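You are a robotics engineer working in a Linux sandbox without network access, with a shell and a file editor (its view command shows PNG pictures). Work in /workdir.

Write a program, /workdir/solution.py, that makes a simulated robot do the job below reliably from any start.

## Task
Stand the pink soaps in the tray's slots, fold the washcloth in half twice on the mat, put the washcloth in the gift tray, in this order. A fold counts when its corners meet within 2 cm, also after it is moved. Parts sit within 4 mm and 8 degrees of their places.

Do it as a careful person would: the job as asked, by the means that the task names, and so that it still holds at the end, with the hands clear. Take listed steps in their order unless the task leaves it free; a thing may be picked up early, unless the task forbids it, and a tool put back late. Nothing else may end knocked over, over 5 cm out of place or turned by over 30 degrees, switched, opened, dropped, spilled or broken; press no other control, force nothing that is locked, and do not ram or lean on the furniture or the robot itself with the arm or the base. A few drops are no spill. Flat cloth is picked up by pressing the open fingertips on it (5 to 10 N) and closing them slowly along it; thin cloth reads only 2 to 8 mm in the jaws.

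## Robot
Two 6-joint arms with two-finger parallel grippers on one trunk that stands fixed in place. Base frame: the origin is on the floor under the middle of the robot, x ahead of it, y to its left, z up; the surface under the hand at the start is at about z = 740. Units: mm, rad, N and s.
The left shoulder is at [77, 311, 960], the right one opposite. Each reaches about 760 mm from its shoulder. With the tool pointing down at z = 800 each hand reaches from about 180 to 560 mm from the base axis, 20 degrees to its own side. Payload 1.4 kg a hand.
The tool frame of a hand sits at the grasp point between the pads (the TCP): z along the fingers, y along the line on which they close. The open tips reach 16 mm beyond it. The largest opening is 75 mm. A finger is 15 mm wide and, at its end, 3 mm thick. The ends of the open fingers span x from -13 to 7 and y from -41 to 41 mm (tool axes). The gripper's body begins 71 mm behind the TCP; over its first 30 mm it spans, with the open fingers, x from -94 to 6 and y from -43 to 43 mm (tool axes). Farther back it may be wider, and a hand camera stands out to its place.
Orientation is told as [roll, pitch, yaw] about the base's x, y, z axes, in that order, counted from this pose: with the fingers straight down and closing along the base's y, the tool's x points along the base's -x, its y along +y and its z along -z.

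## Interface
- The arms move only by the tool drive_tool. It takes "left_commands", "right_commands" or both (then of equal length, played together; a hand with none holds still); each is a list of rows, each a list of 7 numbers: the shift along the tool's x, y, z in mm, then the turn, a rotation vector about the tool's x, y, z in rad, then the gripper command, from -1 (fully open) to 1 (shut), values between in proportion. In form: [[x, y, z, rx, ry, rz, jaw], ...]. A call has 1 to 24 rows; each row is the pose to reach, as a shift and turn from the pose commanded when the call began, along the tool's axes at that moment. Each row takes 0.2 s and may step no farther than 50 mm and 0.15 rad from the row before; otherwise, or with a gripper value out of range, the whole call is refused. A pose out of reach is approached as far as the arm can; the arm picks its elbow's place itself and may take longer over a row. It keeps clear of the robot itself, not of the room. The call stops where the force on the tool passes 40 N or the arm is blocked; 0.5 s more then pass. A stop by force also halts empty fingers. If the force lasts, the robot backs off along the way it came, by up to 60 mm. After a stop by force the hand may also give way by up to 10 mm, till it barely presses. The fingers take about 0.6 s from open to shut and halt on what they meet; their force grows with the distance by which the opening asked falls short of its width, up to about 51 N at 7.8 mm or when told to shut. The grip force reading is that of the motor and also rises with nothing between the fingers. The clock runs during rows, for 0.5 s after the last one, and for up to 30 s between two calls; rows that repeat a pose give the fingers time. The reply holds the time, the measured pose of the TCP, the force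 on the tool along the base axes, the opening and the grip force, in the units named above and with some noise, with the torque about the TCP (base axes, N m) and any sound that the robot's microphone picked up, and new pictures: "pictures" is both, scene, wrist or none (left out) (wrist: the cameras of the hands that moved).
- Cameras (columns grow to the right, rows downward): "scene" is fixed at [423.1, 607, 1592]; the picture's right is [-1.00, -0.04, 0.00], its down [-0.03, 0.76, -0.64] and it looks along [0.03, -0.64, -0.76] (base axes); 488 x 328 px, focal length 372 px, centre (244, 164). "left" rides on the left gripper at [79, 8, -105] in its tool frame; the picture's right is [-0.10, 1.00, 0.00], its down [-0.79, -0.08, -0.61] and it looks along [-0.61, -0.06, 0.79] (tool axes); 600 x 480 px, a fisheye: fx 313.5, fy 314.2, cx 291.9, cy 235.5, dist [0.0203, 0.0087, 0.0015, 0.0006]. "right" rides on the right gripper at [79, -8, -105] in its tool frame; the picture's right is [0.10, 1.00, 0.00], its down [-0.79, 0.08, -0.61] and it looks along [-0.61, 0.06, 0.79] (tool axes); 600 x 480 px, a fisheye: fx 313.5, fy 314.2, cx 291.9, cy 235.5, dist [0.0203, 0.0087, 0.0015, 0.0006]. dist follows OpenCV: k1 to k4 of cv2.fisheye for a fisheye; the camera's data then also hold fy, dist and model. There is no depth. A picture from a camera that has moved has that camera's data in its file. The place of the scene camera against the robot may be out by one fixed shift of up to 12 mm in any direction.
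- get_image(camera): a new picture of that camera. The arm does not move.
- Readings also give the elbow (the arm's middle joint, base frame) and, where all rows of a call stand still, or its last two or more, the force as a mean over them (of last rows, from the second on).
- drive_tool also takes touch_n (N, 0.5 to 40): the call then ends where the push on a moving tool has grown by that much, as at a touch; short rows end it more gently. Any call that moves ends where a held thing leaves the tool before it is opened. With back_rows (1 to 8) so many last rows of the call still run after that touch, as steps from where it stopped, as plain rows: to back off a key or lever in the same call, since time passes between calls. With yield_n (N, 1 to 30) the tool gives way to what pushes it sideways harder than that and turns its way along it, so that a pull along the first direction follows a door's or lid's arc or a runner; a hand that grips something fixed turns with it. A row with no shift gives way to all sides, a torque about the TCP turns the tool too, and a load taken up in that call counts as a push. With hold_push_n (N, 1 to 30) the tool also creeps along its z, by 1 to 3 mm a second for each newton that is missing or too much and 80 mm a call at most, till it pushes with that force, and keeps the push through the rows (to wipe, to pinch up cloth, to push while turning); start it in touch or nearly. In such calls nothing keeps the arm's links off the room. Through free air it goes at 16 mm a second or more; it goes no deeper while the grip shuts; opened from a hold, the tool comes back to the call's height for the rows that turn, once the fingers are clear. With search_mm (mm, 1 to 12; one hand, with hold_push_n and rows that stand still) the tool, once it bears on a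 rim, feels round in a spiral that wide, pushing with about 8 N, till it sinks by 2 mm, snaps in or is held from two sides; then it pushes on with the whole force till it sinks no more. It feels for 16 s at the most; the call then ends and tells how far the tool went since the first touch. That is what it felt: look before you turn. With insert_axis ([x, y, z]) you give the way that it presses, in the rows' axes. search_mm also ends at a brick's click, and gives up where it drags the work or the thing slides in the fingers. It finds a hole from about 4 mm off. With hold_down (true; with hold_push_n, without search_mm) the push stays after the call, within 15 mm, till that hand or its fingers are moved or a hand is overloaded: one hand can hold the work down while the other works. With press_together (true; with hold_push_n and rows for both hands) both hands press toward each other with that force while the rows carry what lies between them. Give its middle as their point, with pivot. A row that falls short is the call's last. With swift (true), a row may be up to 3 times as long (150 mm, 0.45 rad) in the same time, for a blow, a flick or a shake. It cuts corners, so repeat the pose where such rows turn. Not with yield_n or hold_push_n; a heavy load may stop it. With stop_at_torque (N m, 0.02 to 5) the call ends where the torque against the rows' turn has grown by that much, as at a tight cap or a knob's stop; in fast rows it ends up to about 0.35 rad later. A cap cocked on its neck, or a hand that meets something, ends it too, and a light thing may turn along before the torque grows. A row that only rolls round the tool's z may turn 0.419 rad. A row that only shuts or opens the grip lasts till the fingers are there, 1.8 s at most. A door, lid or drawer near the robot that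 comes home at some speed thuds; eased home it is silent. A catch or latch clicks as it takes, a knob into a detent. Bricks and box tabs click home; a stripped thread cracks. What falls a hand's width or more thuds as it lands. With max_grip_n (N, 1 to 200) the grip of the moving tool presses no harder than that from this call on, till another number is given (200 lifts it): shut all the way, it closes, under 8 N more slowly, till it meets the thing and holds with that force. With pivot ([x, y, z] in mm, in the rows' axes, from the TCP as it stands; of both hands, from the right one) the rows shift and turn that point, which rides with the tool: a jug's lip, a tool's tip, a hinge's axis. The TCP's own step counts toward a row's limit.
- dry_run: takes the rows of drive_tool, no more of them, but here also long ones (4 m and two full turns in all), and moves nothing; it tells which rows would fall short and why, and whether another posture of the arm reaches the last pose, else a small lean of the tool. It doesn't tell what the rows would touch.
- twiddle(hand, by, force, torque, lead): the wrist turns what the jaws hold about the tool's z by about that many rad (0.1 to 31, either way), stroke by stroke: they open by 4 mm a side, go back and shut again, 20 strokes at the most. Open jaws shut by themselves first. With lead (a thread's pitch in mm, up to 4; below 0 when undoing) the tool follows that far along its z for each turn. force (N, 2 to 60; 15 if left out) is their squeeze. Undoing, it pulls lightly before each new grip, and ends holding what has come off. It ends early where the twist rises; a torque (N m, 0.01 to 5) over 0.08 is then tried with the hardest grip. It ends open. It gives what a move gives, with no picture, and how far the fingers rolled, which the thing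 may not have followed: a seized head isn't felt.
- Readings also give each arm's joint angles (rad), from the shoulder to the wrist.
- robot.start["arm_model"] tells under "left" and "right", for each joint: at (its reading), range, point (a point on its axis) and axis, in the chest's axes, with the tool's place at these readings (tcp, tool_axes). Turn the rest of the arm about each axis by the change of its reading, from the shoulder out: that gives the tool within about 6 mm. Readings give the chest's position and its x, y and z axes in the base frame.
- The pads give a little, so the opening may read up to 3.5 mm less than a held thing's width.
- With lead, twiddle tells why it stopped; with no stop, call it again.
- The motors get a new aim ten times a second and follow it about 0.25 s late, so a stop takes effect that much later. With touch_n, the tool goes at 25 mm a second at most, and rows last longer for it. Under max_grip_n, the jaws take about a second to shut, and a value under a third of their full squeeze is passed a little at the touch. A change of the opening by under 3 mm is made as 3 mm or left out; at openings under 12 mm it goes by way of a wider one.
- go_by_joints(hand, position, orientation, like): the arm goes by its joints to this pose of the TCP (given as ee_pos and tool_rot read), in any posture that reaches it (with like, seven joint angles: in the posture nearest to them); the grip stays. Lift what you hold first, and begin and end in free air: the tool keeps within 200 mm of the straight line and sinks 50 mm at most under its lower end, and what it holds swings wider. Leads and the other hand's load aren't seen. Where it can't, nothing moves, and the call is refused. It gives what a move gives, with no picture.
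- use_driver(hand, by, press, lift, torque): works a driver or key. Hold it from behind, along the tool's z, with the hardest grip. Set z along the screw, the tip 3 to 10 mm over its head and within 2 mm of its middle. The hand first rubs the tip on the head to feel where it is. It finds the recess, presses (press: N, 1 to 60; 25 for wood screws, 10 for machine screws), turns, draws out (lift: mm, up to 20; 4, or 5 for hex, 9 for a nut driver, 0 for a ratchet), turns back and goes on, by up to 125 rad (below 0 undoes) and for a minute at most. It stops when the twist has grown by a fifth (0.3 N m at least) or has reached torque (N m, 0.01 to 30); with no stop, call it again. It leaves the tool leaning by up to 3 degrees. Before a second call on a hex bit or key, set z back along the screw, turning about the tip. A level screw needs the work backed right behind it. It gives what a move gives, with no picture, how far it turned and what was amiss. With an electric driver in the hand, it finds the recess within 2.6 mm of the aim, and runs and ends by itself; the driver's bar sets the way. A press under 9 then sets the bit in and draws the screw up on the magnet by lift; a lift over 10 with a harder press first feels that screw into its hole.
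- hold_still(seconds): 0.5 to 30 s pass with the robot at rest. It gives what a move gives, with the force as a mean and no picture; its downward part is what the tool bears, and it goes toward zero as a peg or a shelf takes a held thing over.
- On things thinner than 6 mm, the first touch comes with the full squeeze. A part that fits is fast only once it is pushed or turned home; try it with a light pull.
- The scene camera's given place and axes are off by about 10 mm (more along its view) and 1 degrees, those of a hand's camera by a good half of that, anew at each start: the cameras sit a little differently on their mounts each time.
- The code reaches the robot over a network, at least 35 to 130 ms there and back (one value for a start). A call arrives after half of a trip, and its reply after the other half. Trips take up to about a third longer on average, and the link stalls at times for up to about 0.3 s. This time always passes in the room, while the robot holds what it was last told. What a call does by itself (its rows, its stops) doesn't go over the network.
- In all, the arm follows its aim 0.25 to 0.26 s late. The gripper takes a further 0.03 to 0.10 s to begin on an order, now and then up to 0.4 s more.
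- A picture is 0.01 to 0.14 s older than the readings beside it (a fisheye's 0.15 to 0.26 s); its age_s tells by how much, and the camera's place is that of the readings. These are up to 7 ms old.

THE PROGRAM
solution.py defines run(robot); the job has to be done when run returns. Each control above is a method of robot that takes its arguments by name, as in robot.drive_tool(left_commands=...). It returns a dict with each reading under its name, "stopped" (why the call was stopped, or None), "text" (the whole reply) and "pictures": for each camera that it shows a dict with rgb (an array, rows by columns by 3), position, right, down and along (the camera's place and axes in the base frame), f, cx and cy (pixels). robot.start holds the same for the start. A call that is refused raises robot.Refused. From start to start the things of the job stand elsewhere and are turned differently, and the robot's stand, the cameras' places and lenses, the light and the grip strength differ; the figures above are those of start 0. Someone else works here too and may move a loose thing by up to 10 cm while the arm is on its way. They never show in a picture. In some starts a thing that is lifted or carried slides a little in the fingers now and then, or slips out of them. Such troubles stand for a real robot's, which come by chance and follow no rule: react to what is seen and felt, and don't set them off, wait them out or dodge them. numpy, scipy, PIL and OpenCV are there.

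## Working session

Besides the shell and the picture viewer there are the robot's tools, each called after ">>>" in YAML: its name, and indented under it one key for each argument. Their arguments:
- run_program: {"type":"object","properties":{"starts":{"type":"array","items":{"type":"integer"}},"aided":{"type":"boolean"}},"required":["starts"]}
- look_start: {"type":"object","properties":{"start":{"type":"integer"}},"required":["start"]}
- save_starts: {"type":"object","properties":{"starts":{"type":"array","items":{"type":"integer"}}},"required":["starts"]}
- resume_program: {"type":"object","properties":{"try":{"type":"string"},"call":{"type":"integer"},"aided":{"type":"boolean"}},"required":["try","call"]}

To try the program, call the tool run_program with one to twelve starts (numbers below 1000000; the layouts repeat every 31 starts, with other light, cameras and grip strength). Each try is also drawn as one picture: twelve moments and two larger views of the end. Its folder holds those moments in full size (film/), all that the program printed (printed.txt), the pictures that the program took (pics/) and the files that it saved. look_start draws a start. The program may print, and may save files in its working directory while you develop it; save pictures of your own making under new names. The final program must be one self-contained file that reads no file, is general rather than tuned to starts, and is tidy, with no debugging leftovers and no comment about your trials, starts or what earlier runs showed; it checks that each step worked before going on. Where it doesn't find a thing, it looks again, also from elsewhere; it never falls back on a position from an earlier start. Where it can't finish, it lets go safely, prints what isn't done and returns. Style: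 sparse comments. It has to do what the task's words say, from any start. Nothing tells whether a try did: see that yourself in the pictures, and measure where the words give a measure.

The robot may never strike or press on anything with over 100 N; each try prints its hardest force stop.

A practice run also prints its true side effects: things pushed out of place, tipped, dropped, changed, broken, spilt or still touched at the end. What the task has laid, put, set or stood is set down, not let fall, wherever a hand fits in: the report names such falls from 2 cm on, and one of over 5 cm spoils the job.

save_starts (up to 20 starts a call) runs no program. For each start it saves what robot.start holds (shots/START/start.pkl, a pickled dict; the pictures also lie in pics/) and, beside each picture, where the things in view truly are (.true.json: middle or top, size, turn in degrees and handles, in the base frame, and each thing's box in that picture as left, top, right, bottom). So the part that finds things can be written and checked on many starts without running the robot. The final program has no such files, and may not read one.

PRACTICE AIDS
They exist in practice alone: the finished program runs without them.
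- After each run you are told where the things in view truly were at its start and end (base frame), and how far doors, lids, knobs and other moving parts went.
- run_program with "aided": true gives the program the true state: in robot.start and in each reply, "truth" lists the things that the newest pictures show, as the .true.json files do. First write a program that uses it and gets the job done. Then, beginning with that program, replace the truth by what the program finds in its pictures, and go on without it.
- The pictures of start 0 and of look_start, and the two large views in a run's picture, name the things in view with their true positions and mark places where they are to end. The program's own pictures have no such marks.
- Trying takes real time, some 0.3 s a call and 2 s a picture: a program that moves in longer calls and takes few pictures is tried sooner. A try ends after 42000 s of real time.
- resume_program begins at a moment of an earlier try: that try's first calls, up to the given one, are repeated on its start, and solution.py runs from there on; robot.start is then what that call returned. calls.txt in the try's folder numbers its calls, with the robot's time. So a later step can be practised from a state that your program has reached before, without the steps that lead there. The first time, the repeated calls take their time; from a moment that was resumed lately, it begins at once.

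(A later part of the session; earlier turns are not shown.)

View /workdir/out/a.png

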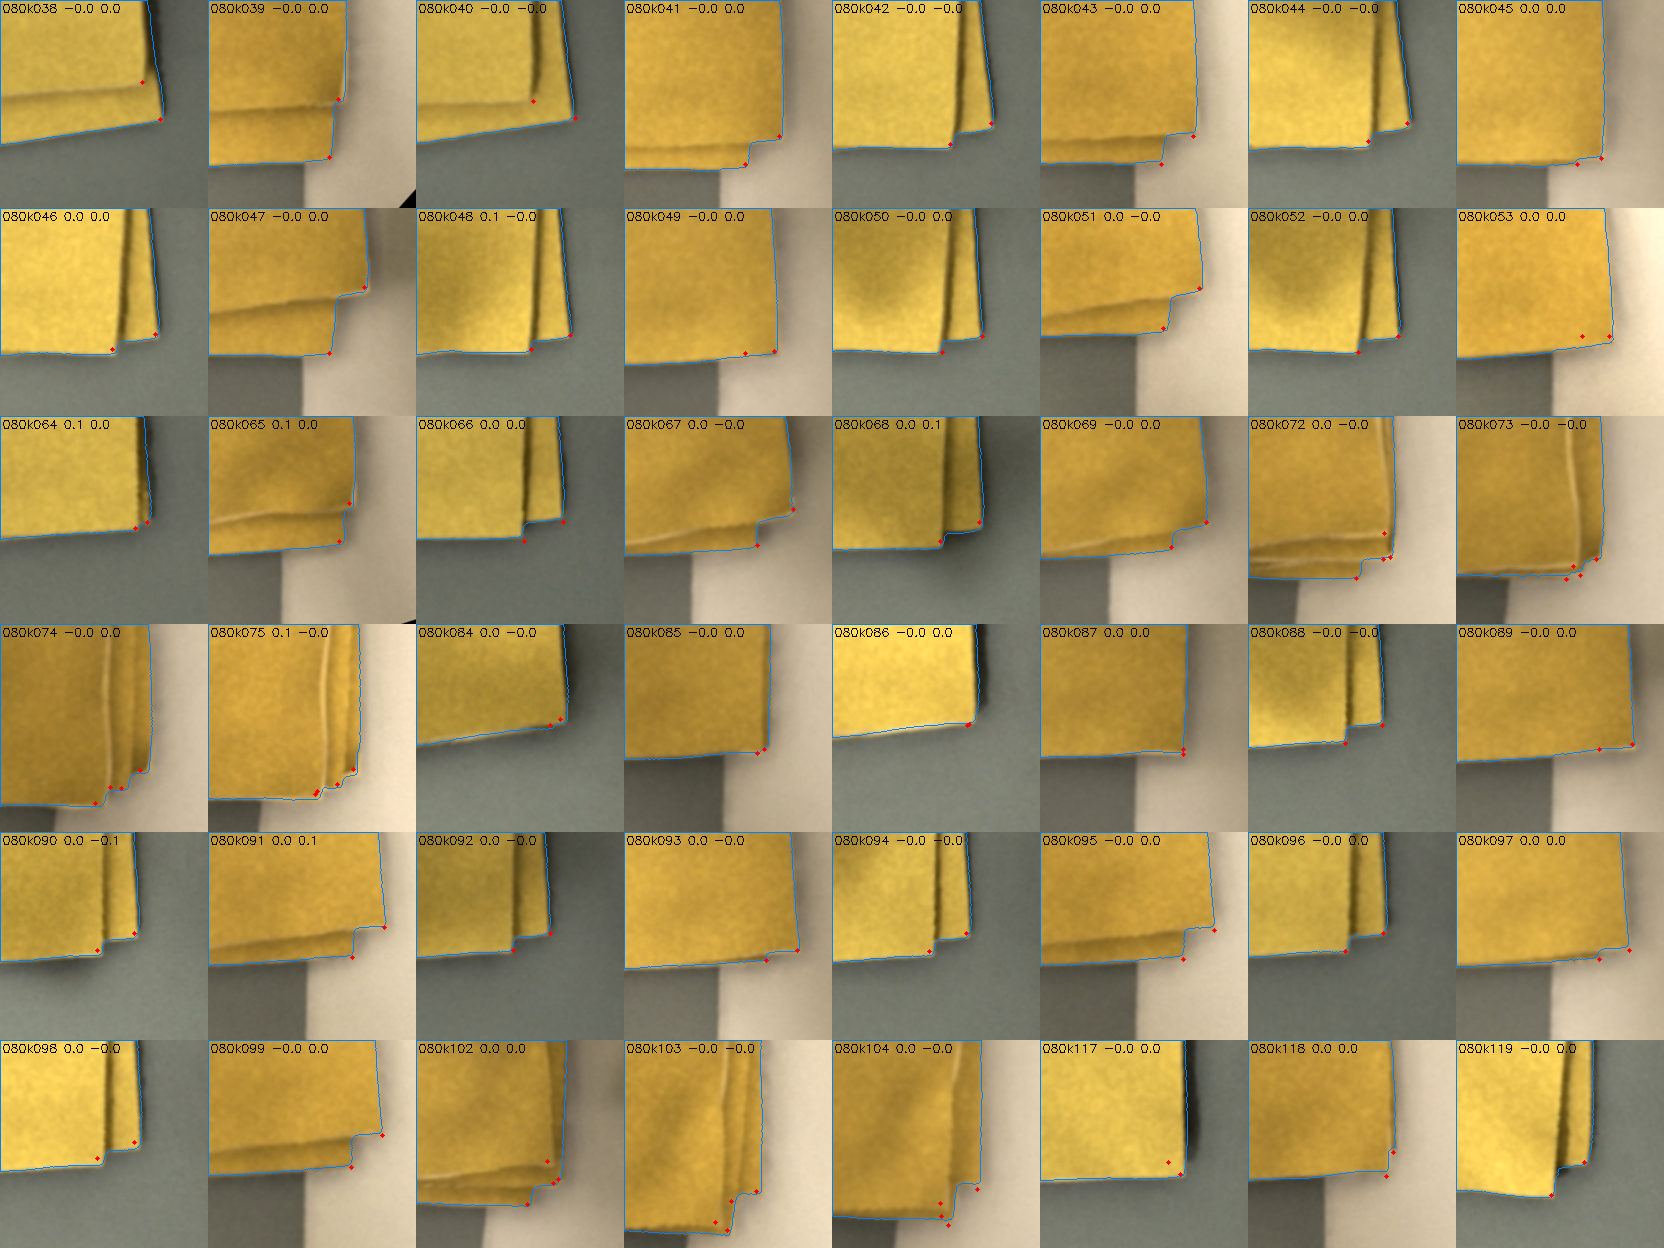

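```bash
cd /workdir; ls; wc -l src/*.py
```

```text
ck
dev
exp
old
out
pics
runs
shots
solution.py
src
start0
   210 src/a_geometry.py
   553 src/b_vision.py
   544 src/c_robot.py
   481 src/d_soaps.py
   185 src/e_cloth_sight.py
   241 src/f_cloth_plan.py
   399 src/g_cloth.py
    21 src/h_main.py
  2634 total
```

```bash
cd /workdir; cat src/g_cloth.py
```

```text
# ---------------------------------------------------------------- the cloth

class Washcloth:
    """Spreads the washcloth, folds it twice and lays it in the tray."""

    def __init__(self, rig, soaps):
        self.rig, self.soaps = rig, soaps
        self.random = np.random.default_rng(0)
        self.folds, self.frame, self.floor = 0, None, MAT_Z
        self.bottom_corner = self.bottom_offset = None
        self.released, self.dead_ends, self.surprises, self.restarts = [], [], 0, 0

    def run(self):
        for _ in range(60):
            try:
                if self.advance():
                    return
                self.surprises = 0
            except Surprise as surprise:
                note('SURPRISE', surprise)  #dev
                self.surprises += 1
                self.rig.draw_back()
                if self.surprises > 7:
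                    raise Trouble(str(surprise))
        raise Trouble("the washcloth could not be folded neatly")

    def advance(self):
        """Look at the cloth and do the next thing that it needs; True if it needs nothing more."""
        _T['frame'] = self.frame  #dev
        self.soaps.check_tray()
        near = None if self.frame is None else self.frame[:2]
        outline = self.look(near, (190, 150, 105)[self.folds], self.floor + 3 + self.folds * LAYER / 2)
        if self.folds:
            half = (HALF, QUARTER)[self.folds - 1]
            frame, off = outline.folded_frame(self.frame, half, range(self.folds))
            sound = np.abs(off).max() < 25 and norm(frame[:2] - near) < 45 and self.surprises < 3
            if sound and self.folds == 1 and (aligned := self.align(moved(frame, across=(off[1] - off[3]) / 2))):
                self.fold_again(*aligned)
            elif not sound or self.folds == 1 or self.tidy(frame) > self.allowed_spread():
                self.unfold(frame, half, outline)
            elif self.floor == MAT_Z:
                self.stow(frame, outline)
            elif self.lies_in_tray(outline):
                return True
            else:
                self.unfold(frame, half, outline)
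        else:
            flat = None if self.frame is None or self.surprises > 2 else outline.flat_frame(self.frame)
            if flat is None or not self.fold(flat, outline):
                self.spread(outline)
        return False

    def allowed_spread(self):
        return min((17 if self.floor == MAT_Z else 18) + 0.5 * self.restarts, 19.5)

    def lies_in_tray(self, outline):
        local = to_local(self.soaps.tray, np.insert(outline.contour, 2, self.floor, axis=1))
        return box_distance(local[:, 0] - BED_X, local[:, 1], BED_HALF).max() < 8

    def spread(self, outline):
        """Lay the cloth out by two corners; where no two promise well, draw it out by one."""
        corners = [(place, inward, doubt + 0.8 * sum(norm(held - place[:2]) < 70 for held in self.released)) for place, inward, doubt in outline.corners()
                   if to_local(self.rig.mat, place)[0] > BENCH_FRONT + 4]
        pairs = sorted(((a[2] + b[2], [a, b]) for a, b in itertools.combinations(corners, 2) if 110 < norm(a[0] - b[0]) < 295), key=lambda pair: pair[0])
        plans, (frames, costs) = [], self.flat_places()
        for doubt, pair in pairs[:5]:
            if doubt < 5 and not any(cost < doubt for cost, _ in plans):
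                plan = self.plan_spreading(pair, outline, frames, costs - costs[0])
                plans += [(doubt + 0.3 * plan[0], plan)] if plan else []
        if plans:
            plan = min(plans, key=lambda plan: plan[0])[1]
        else:
            ways = itertools.product(sorted(corners, key=lambda corner: corner[2]), (290, 200))
            plan = next(filter(None, (self.plan_dragging(CORNER_GRIP, corner, outline, frames[0, :2], lift) for corner, lift in ways)), None)
        if plan is None:
            raise Surprise("the washcloth has no corner that a hand can take")
        note('SPREAD' if plans else 'DRAG', [r[0, :2] for r in plan[2].values()])  #dev
        self.handle(CORNER_GRIP, plan[2], outline)
        self.frame, self.released = plan[1][:4], self.released[-4:] + [rows[-1, :2] for rows in plan[2].values()]

    def unfold(self, frame, half, outline):
        """Take the top layer of the folded cloth by its corner and draw it out on the mat."""
        if _T.get('no redo'): raise Trouble('would unfold')  #dev
        corner = spots(frame, [18, 10] - half, self.floor + (2 * self.folds - 1) * LAYER - 4), frame[2] + frame[3] * np.pi / 2, 0
        plan = self.plan_dragging(TOP_GRIP, corner, outline, self.flat_places()[0][0, :2], 260)
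        self.folds, self.floor, self.released, self.restarts = 0, MAT_Z, [], self.restarts + 1
        if plan is None:
            raise Surprise("the folded washcloth is out of reach")
        note('UNFOLD')  #dev
        self.handle(TOP_GRIP, plan[2], outline)
        self.frame = plan[1][:4]

    def fold(self, flat, outline):
        """Fold the flat cloth along its middle; False if the hands can't get at it."""
        _T['frame'] = flat; note('FLAT', cloth_truth(self.rig))  #dev
        plan = self.plan_first_fold(flat)
        if plan:
            _T['frame'] = plan[1][4:8]; note('FOLD 1', plan[1][8], cloth_truth(self.rig))  #dev
            self.handle(EDGE_GRIP, plan[2], outline)
            self.folds, self.frame = 1, moved(plan[1][:4], hand=plan[1][8])
        else:
            self.dead_ends.append(flat)
        return bool(plan)

    def close_view(self, frame, corner, z):
        """A view straight down on a corner of the cloth."""
        place, near = spots(frame, corner, z), np.array([[18, 18], [18, -15], [18, -45], [15, -75], [-45, -75]])
        view = self.rig.look_from(self.rig.nearer_arm(place), place, UP, spots(frame, corner + np.sign(corner) * np.r_[near, near[:, ::-1]], z))
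        keep_views('corner', [view], frame, corner, z, true_corners(self.rig))  #dev
        return view

    def corners_at(self, quarter):
        """Where in its frame the corners of the twice folded cloth are: the top one, the bottom one and those that stand out the most."""
        z, corner = self.floor + 3 * LAYER, -QUARTER
        view = self.close_view(quarter, corner, z)
        top = corner_layers(view, quarter, corner, z)[0] + CURL
        side, end = (edge_end(view, quarter, corner, z - LAYER, k) for k in (0, 1))
        if self.floor == MAT_Z:
            self.bottom_offset = in_frame(quarter, self.bottom_corner) - end
        bottom = end + self.bottom_offset
        note('  seen', *[np.round(c, 1) for c in (top, bottom, side, end)], true_near(self.rig, quarter, corner))  #dev
        return np.array([top, bottom, side, end])

    def layers(self, half):
        """Where in the frame of the once folded cloth the corners of its top layer are, and those of the bottom one.

        A bottom corner that doesn't show is taken to be under the top layer, where it lies as a rule.
        """
        z, tops, bottoms = MAT_Z + 1.5 * LAYER, [], []
        for corner in HALF * [[-1, 1], [-1, -1]]:
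            view = self.close_view(half, corner, z)
            top, bottom = corner_layers(view, half, corner, z)
            side_ledge, end_ledge = (bottom - top) * np.sign(corner)
            if side_ledge < 2.5:
                bottom[0] = edge_end(view, half, corner, z - LAYER, 1)[0] if end_ledge > 5 else max(top[0] + 1, LAYER - HALF[0])
            note('  seen', top.round(1), bottom.round(1), 'ledges %.1f %.1f' % (side_ledge, end_ledge), true_near(self.rig, half, corner))  #dev
            tops.append(top)
            bottoms.append(bottom)
        tops, bottoms = np.array(tops), np.array(bottoms)
        bottoms[:, 1] = tops[:, 1] + (bottoms - tops)[:, 1].sum()
        self.bottom_corner = spots(half, [bottoms[1, 0], bottoms[:, 1].mean() - CLOTH_HALF], MAT_Z)[:2]
        return tops, bottoms

    def align(self, half):
        """Stroke the top layer into the place that it needs for the second fold.

        Gives the cloth's frame and how much farther than usual its end has to be carried; None if it stays askew.
        """
        _T['frame'] = half; note('HALF', half, cloth_truth(self.rig))  #dev
        for strokes_left in range(7, -1, -1):
            top, bottom = self.layers(half)
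            sidewise, lengthwise = (bottom - top)[:, 0] + SIDE_LEDGES, (bottom - top)[0, 1] - END_LEDGE
            misses = np.abs([*sidewise, lengthwise]) / [7, 3.7, 3.5]
            if misses.max() < 1 or np.abs([*sidewise, lengthwise]).max() > 32 or not strokes_left:
                break
            end = int(lengthwise < 0) if misses.argmax() == 2 else misses.argmax()
            inward = misses.argmax() < 2 and sidewise[end] > 0
            shift = np.array([sidewise[end] if inward else min(sidewise[end], 0), lengthwise * (end == (lengthwise < 0))])
            places = np.c_[np.full(24, 25 if inward else -20), np.linspace(92 - 184 * end, 0, 24)]
            on_mat = np.abs(to_local(self.rig.mat, spots(half, places, MAT_Z))[:, :2]).max(1) < MAT_HALF - 35
            self.stroke(half, places[on_mat.argmax()], shift, MAT_Z + 2 * LAYER)
        if misses.max() > 1.7:
            return None
        edge = (top + bottom)[:, 0] / 2
        frame = moved(half, edge.mean() + HALF[0], bottom[0, 1] - HALF[1], (edge[1] - edge[0]) / (2 * CLOTH_HALF))
        return frame, lengthwise

    def fold_again(self, half, farther):
        costs = self.finishing_costs(half[None]).ravel()
        plan = best_plan(self.rig, self.rig.arms, costs, lambda arm: [second_fold(arm, half, farther)], self.soaps.solids(), IF_NEED_BE_NARROWLY)
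        if plan is None:
            self.dead_ends.append(half)
            raise Surprise("the folded washcloth is out of reach")
        _T['frame'] = half; note('FOLD 2', half, farther, cloth_truth(self.rig))  #dev
        self.handle(END_GRIP, plan[2], None)
        self.folds, self.frame = 2, moved(half, across=-CLOTH_HALF / 2)

    def tidy(self, quarter):
        """Stroke the top layer of the twice folded cloth toward the corners under it; how far apart the corners are then."""
        _T['frame'] = quarter; note('QUARTER' if self.floor == MAT_Z else 'IN TRAY', quarter, cloth_truth(self.rig))  #dev
        for strokes_left in range(3, -1, -1):
            corners = self.corners_at(quarter)
            spread = norm(corners - corners[:, None]).max()
            shift = np.array([corners[1:3, 0].mean(), corners[1, 1] - RETREAT / 2]) - corners[0]
            note('  spread %.1f' % spread)  #dev
            if spread < (14 if self.floor == MAT_Z else self.allowed_spread()) or not 3 < norm(shift) < 35 or not strokes_left:
                return spread
            self.stroke(quarter, 22 * unit(shift) - 8, 0.9 * shift, self.floor + 3.5 * LAYER)

    def stow(self, quarter, outline):
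        self.soaps.inspect_tray()
        arm, (beds, askew) = self.rig.right, self.beds(quarter[3])
        costs = stowing_cost(arm, quarter, beds, self.soaps.tray) + askew
        plan = best_plan(self.rig, beds, costs, lambda bed: [into_tray(arm, quarter, bed, self.soaps.tray)], self.soaps.solids(), IF_NEED_BE_NARROWLY)
        if plan is None:
            self.dead_ends.append(moved(quarter, across=CLOTH_HALF / 2))
            raise Surprise("the folded washcloth can't be brought to the tray")
        _T['frame'] = quarter; note('STOW', cloth_truth(self.rig))  #dev
        self.handle(STACK_GRIP, plan[2], outline)
        self.frame, self.floor = plan[1], self.bed_z()
        self.bottom_offset[1] = max(self.bottom_offset[1] - RETREAT, 0)

    def look(self, near, radius, z):
        """The cloth's outline; it is sought within a radius of a place, then wherever it seems to be."""
        rig = self.rig
        for attempt in range(4):
            if near is None or attempt == 2:
                rig.park(*rig.arms)
                near = Outline([rig.scene_view()], rig.mat[0], z).centre
            views = rig.look(rig.nearer_arm(near), at_height(near, z), 170 + radius, 3, radius)
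            outline = Outline(views, near, z)
            keep_views('cloth', views, near, z, truth('washcloth'), rig.mat, self.soaps.tray)  #dev
            note('look', outline.centre, int(outline.area), outline.whole, np.array([c[2] for c in outline.corners()][:5]), cloth_truth(rig))  #dev
            snap_outline(outline, views)  #dev
            if outline.whole:
                break
            near, radius = outline.centre, min(radius + 40, 220)
        return outline

    def places(self, half, elbow_room, reach, step=20):
        """Frames on and about the mat in which a rectangle has room; how awkward it is in each, and how far off the mat."""
        rig, span = self.rig, np.arange(-reach, reach + 1, step)
        x, y, turn = np.array(list(itertools.product(span, span, np.arange(24) * np.pi / 12))).T
        frames = np.c_[to_world(rig.mat, np.c_[x, y, 0 * x])[:, :2], turn + heading(rig.mat[1][:, 0]), np.ones(len(x))]
        x, y, _ = np.moveaxis(to_local(rig.mat, placed(frames, rim(half, 300, 0)[0])[..., :3]), -1, 0)
        off_mat = np.maximum(np.maximum(np.abs(x), np.abs(y)) - MAT_HALF, 0).max(-1)
        points = placed(frames, np.vstack([rim(half + elbow_room, 30, 0)[0], np.zeros(4)]), MAT_Z + 8)[..., :3]
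        gaps = [thing.gap(points).min(-1) for thing in (tray_box(self.soaps.tray), self.soaps.bystanders)]
        room = np.min(gaps + [x.min(-1) - BENCH_FRONT + 5, y.min(-1) - BENCH_RIGHT], axis=0)
        failures = sum((norm(frames[:, :2] - frame[:2]) < 30) & (np.abs(wrap(frames[:, 2] - frame[2], np.pi / 2)) < 0.2) for frame in self.dead_ends)
        return frames[room > 5], (np.maximum(25 - room, 0) / 12 + 1.5 * failures)[room > 5], off_mat[room > 5]

    def flat_places(self):
        """The best frames to lay the cloth out in for the first fold, and their costs."""
        frames, awkward, off_mat = self.places(FLAT, np.array([15, 20]), 160)
        frames, costs = cheapest(1200, frames, awkward + off_mat / 50)
        frames, costs = np.vstack([frames, moved(frames, hand=-1)]), np.tile(costs, 2)
        return cheapest(300, frames, costs + joint_cost([first_fold(arm, frames, frames) for arm in self.rig.arms]))

    def plan_spreading(self, corners, outline, frames, costs):
        """Lay the cloth out by two corners in one of some frames."""
        def tasks(flat, order):
            pair = corners[::order]
            hand = np.sign(wrap(heading(outline.centre - pair[1][0][:2]) - heading(pair[0][0] - pair[1][0])))
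            return [spreading(arm, corner, flat, hand) for arm, corner in zip(self.rig.arms, pair)]

        options, totals = [], []
        for order in (1, -1):
            edge = heading(order * (corners[0][0] - corners[1][0]))
            swing = np.abs(wrap(edge - frames[:, 2] - frames[:, 3] * np.pi / 2))
            options.append(np.c_[frames, np.full(len(frames), order)])
            totals.append(costs + joint_cost(tasks(frames, order)) + np.where(swing < 2, 0.2 * swing, np.inf))
        return best_plan(self.rig, np.vstack(options), np.concatenate(totals), lambda o: tasks(o[:4], int(o[4])), self.soaps.solids())

    def plan_dragging(self, grip, corner, outline, goal, lift):
        """Draw the cloth by one corner till it lies about a goal."""
        frames, awkward, _ = self.places(DRAG_HALF, 15, 160)
        away = np.abs(wrap(frames[:, 2] - heading(corner[0][:2] - outline.centre)))
        frames, costs = cheapest(300, frames, awkward + norm(frames[:, :2] - goal) / 40 + 0.6 * away + self.random.uniform(0, 0.5, len(frames)))
        options = np.vstack([np.c_[frames, np.full(len(frames), i)] for i in (0, 1)])
        costs = np.concatenate([costs + dragging(arm, grip, corner, frames, lift).cost() for arm in self.rig.arms])
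        return best_plan(self.rig, options, costs, lambda o: [dragging(self.rig.arms[int(o[4])], grip, corner, o[:4], lift)], self.soaps.solids())

    def beds(self, hand):
        """The frames in which the folded cloth fits into the tray."""
        tray = self.soaps.tray
        centre = to_world(tray, [BED_X, 0, 0])[:2]
        askew = np.tile([0, -0.12, 0.12], 4)
        turns = heading(tray[1][:, 0]) + np.repeat(np.arange(4), 3) * np.pi / 2 + askew
        return np.array([[*centre, turn, hand] for turn in turns]), 4 * np.abs(askew)

    def bed_z(self):
        return self.soaps.tray[0][2] + TRAY_FLOOR

    def finishing_costs(self, halves):
        """What it costs to make the second fold in these frames with each arm, and to put the cloth in the tray."""
        rig, costs = self.rig, np.zeros(len(halves))
        for hand in (-1, 1):
            some = halves[:, 3] == hand
            if some.any():
                beds, askew = self.beds(hand)
                quarters = moved(halves[some], across=-CLOTH_HALF / 2)
                costs[some] = (stowing_cost(rig.right, quarters[:, None], beds, self.soaps.tray) + askew).min(-1)
        tasks = [second_fold(arm, halves) for arm in rig.arms]
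        return np.array([costs + task.cost() + 7 * END_GRIP.snag(rig.mat, task.start) for task in tasks])

    def plan_first_fold(self, middle):
        """The options are the frame to lay the cloth in, the one to take it in and the end to carry afterwards."""
        def tasks(half, flat):
            return [first_fold(arm, flat, half) for arm in self.rig.arms]

        frames, awkward, off_mat = self.places(HALF, np.array([10, 30]), 120, 13)
        frames, costs = cheapest(1500, frames, awkward + (off_mat / 25) ** 2 + norm(frames[:, :2] - middle[:2]) / 300)
        finish = {hand: self.finishing_costs(moved(frames, hand=hand)).min(0) for hand in (1, -1)}
        options, totals = [], []
        for turn, hand in itertools.product(np.arange(4) * np.pi / 2, (1, -1)):
            flat, halves = moved(middle, turn=turn, hand=hand * middle[3]), moved(frames, hand=hand)
            swing = np.abs(wrap(halves[:, 2] - flat[2]))
            cost = costs + joint_cost(tasks(halves, flat)) + np.where(swing < 1, 0.5 * swing, np.inf) + abs(np.sin(turn))
            for end in (1, -1):
                options.append(np.c_[halves, np.tile([*flat, end], (len(halves), 1))])
                totals.append(cost + finish[hand * end])
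        return best_plan(self.rig, np.vstack(options), np.concatenate(totals), lambda o: tasks(o[:4], o[4:8]), self.soaps.solids())

    def press(self, grip, routes, outline):
        """Press the open fingers on the cloth at the start of their routes; how far off the hands were aimed for that."""
        rig, arms = self.rig, list(routes)
        offsets = {arm: np.zeros(3) for arm in arms}

        def poses(height):
            return {arm: shifted(fingers_at(grip.opened(routes[arm][0], grip.opening)), offsets[arm] + height * UP) for arm in arms}

        rig.park(*[arm for arm in rig.arms if arm not in routes])
        rig.swing({arm: arm.joints(pose) for arm, pose in poses(70).items()}, {arm: grip.opening for arm in arms})
        if outline and not all(outline.agrees_with(rig.view(arm)) for arm in arms):
            raise Surprise("the washcloth is no longer where it was")
        for attempt in range(3):
            rig.settle(poses(10 + LAYER * grip.layers), min(grip.tolerance, 3))
            rig.follow({arm: [pose] for arm, pose in poses(2).items()}, 12)
            rig.stay(arms, 2, pushes={arm: -grip.force * UP for arm in arms}, max_grip_n=200)
            slides = {arm: grip.slide(arm, routes[arm][0]) for arm in arms}
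            note('pressed', *[np.r_[slides[arm][:2], arm.tip[2] - MAT_Z, arm.force[2]].round(1) for arm in arms])  #dev
            if attempt == 2 or max(map(norm, slides.values())) < grip.tolerance:
                break
            rig.follow({arm: [pose] for arm, pose in poses(8 + LAYER * grip.layers).items()}, 12, pushes={arm: np.zeros(3) for arm in arms})
            offsets = {arm: offsets[arm] - (0.9, 0.6)[attempt] * slides[arm] for arm in arms}
        return offsets

    def shut(self, grip, routes, offsets):
        """Shut the pressed fingers. In a sweep the hands lean into it and go ahead of the jaws, so that the inner fingers stay put."""
        rig, arms = self.rig, list(routes)
        width = grip.opening
        for _ in range(4):
            widths = np.r_[width, np.arange(width, 12, -7.0), 0, 0]
            paths = {arm: [arm.joints(shifted(fingers_at(grip.opened(routes[arm][0], w)), offsets[arm]), arm.way[0]) for w in np.r_[width, widths[2:], 0]] for arm in arms}
            pushes = {arm: [-grip.force * at_height(grip.bracing * direction(grip.outward(routes[arm][0])), 1)] * len(widths) for arm in arms}
            if rig.play(paths, {arm: widths for arm in arms}, pushes):
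                break
            note('  widths', *[arm.width for arm in arms])  #dev
            width = min(arm.width for arm in arms)
        note('shut', *[(arm.width, grip.slide(arm, routes[arm][0])[:2]) for arm in arms], cloth_truth(rig))  #dev
        jammed = [arm for arm in arms if arm.width > 8 + 4 * grip.layers]
        if jammed:
            rig.follow({arm: [shifted(arm.target, 6 * UP)] * 3 for arm in jammed}, 3, pushes={arm: np.zeros(3) for arm in jammed})
            note('JAMMED', *[arm.width for arm in arms])  #dev
        if min(arm.width for arm in arms) < 1.8:
            self.let_go(grip, {arm: rows[:1] for arm, rows in routes.items()})
            raise Surprise("the fingers missed the washcloth")

    def stroke(self, frame, place, shift, z):
        """Draw the top layer along with the fingertips, by a shift through a place in a frame."""
        rig, shift = self.rig, shift + SPRING * unit(shift)
        closings = heading(shift) + np.arange(4) * np.pi / 4
        stops = np.array([placed(frame, [[*(place + share * shift), 0, closing] for share in (-0.5, 0.5)], z - 4) for closing in closings])
        tasks = [Task(arm, STROKE, own[:1], own[1:]) for arm in rig.arms for own in stops]
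        costs = [task.cost() + norm(task.start[:2] - arm_base(task.arm.side)[:2]) / 500 for task in tasks]
        plan = best_plan(rig, tasks, costs, lambda task: [task], self.soaps.solids())
        if plan is None:
            raise Surprise("the folded washcloth is out of reach")
        arm, routes = plan[1].arm, plan[2]
        self.press(STROKE, routes, None)
        along = unit(routes[arm][1, :3] - routes[arm][0, :3])
        goal = arm.tip + norm(shift) * along
        for gain in (1.0, 0.8, 0.6, 0.6):
            if (goal - arm.tip) @ along > 1.5:
                rig.follow({arm: [shifted(arm.target, gain * at_height(goal - arm.tip, 0))]}, 6)
        note('stroked', place.round(), shift.round(), 'short', in_frame(frame, goal[:2]) - in_frame(frame, arm.tip[:2]), 'z', arm.tip[2] - MAT_Z, arm.force, cloth_truth(rig))  #dev
        rig.follow({arm: [shifted(arm.pose, 70 * UP)]}, 15, pushes={arm: np.zeros(3)})

    def lead(self, routes, step=20.0):
        """Follow the routes to their ends, whether or not the cloth keeps up."""
        rig = self.rig
        rig.stay(list(routes), 1, pushes={arm: np.zeros(3) for arm in routes})
        ahead = {arm: in_between(rows, 3)[1:] for arm, rows in routes.items()}
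        for _ in range(4):
            if rig.follow({arm: zip(*fingers_at(rows)) for arm, rows in ahead.items()}, step):
                break
            reached = np.argmin(sum(norm(rows[:, :3] - arm.tip) for arm, rows in ahead.items()))
            ahead = {arm: rows[min(reached + 1, len(rows) - 1):] for arm, rows in ahead.items()}
        note('led', *[(arm.width, arm.tip - routes[arm][-1, :3]) for arm in routes], cloth_truth(rig))  #dev

    def let_go(self, grip, routes):
        """Open the fingers at the ends of their routes; an inner finger that stands on the cloth doesn't drag it."""
        rig, arms = self.rig, list(routes)
        if grip is STACK_GRIP:
            widths, heights = np.array([(14, 0), (21, 0), (28, 0), (35, 0), (35, 0), (42, 9), (50, 18), (58, 27), (58, 50), (58, 70)]).T
            paths = {arm: [arm.joints(fingers_at(raised(grip.opened(rows[-1], width), height)), arm.way[0]) for width, height in zip(widths, heights)]
                     for arm, rows in routes.items()}
            rig.play(paths, {arm: np.r_[0, widths[:-1]] for arm in arms}, {arm: np.zeros(3) for arm in arms})
        else:
            rig.stay(arms, 3, {arm: [grip.release] * 3 for arm in arms}, {arm: np.zeros(3) for arm in arms})
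            rig.follow({arm: [shifted(arm.target, 70 * UP)] for arm in arms})

    def handle(self, grip, routes, outline):
        self.shut(grip, routes, self.press(grip, routes, outline))
        self.lead(routes)
        self.let_go(grip, routes)
```

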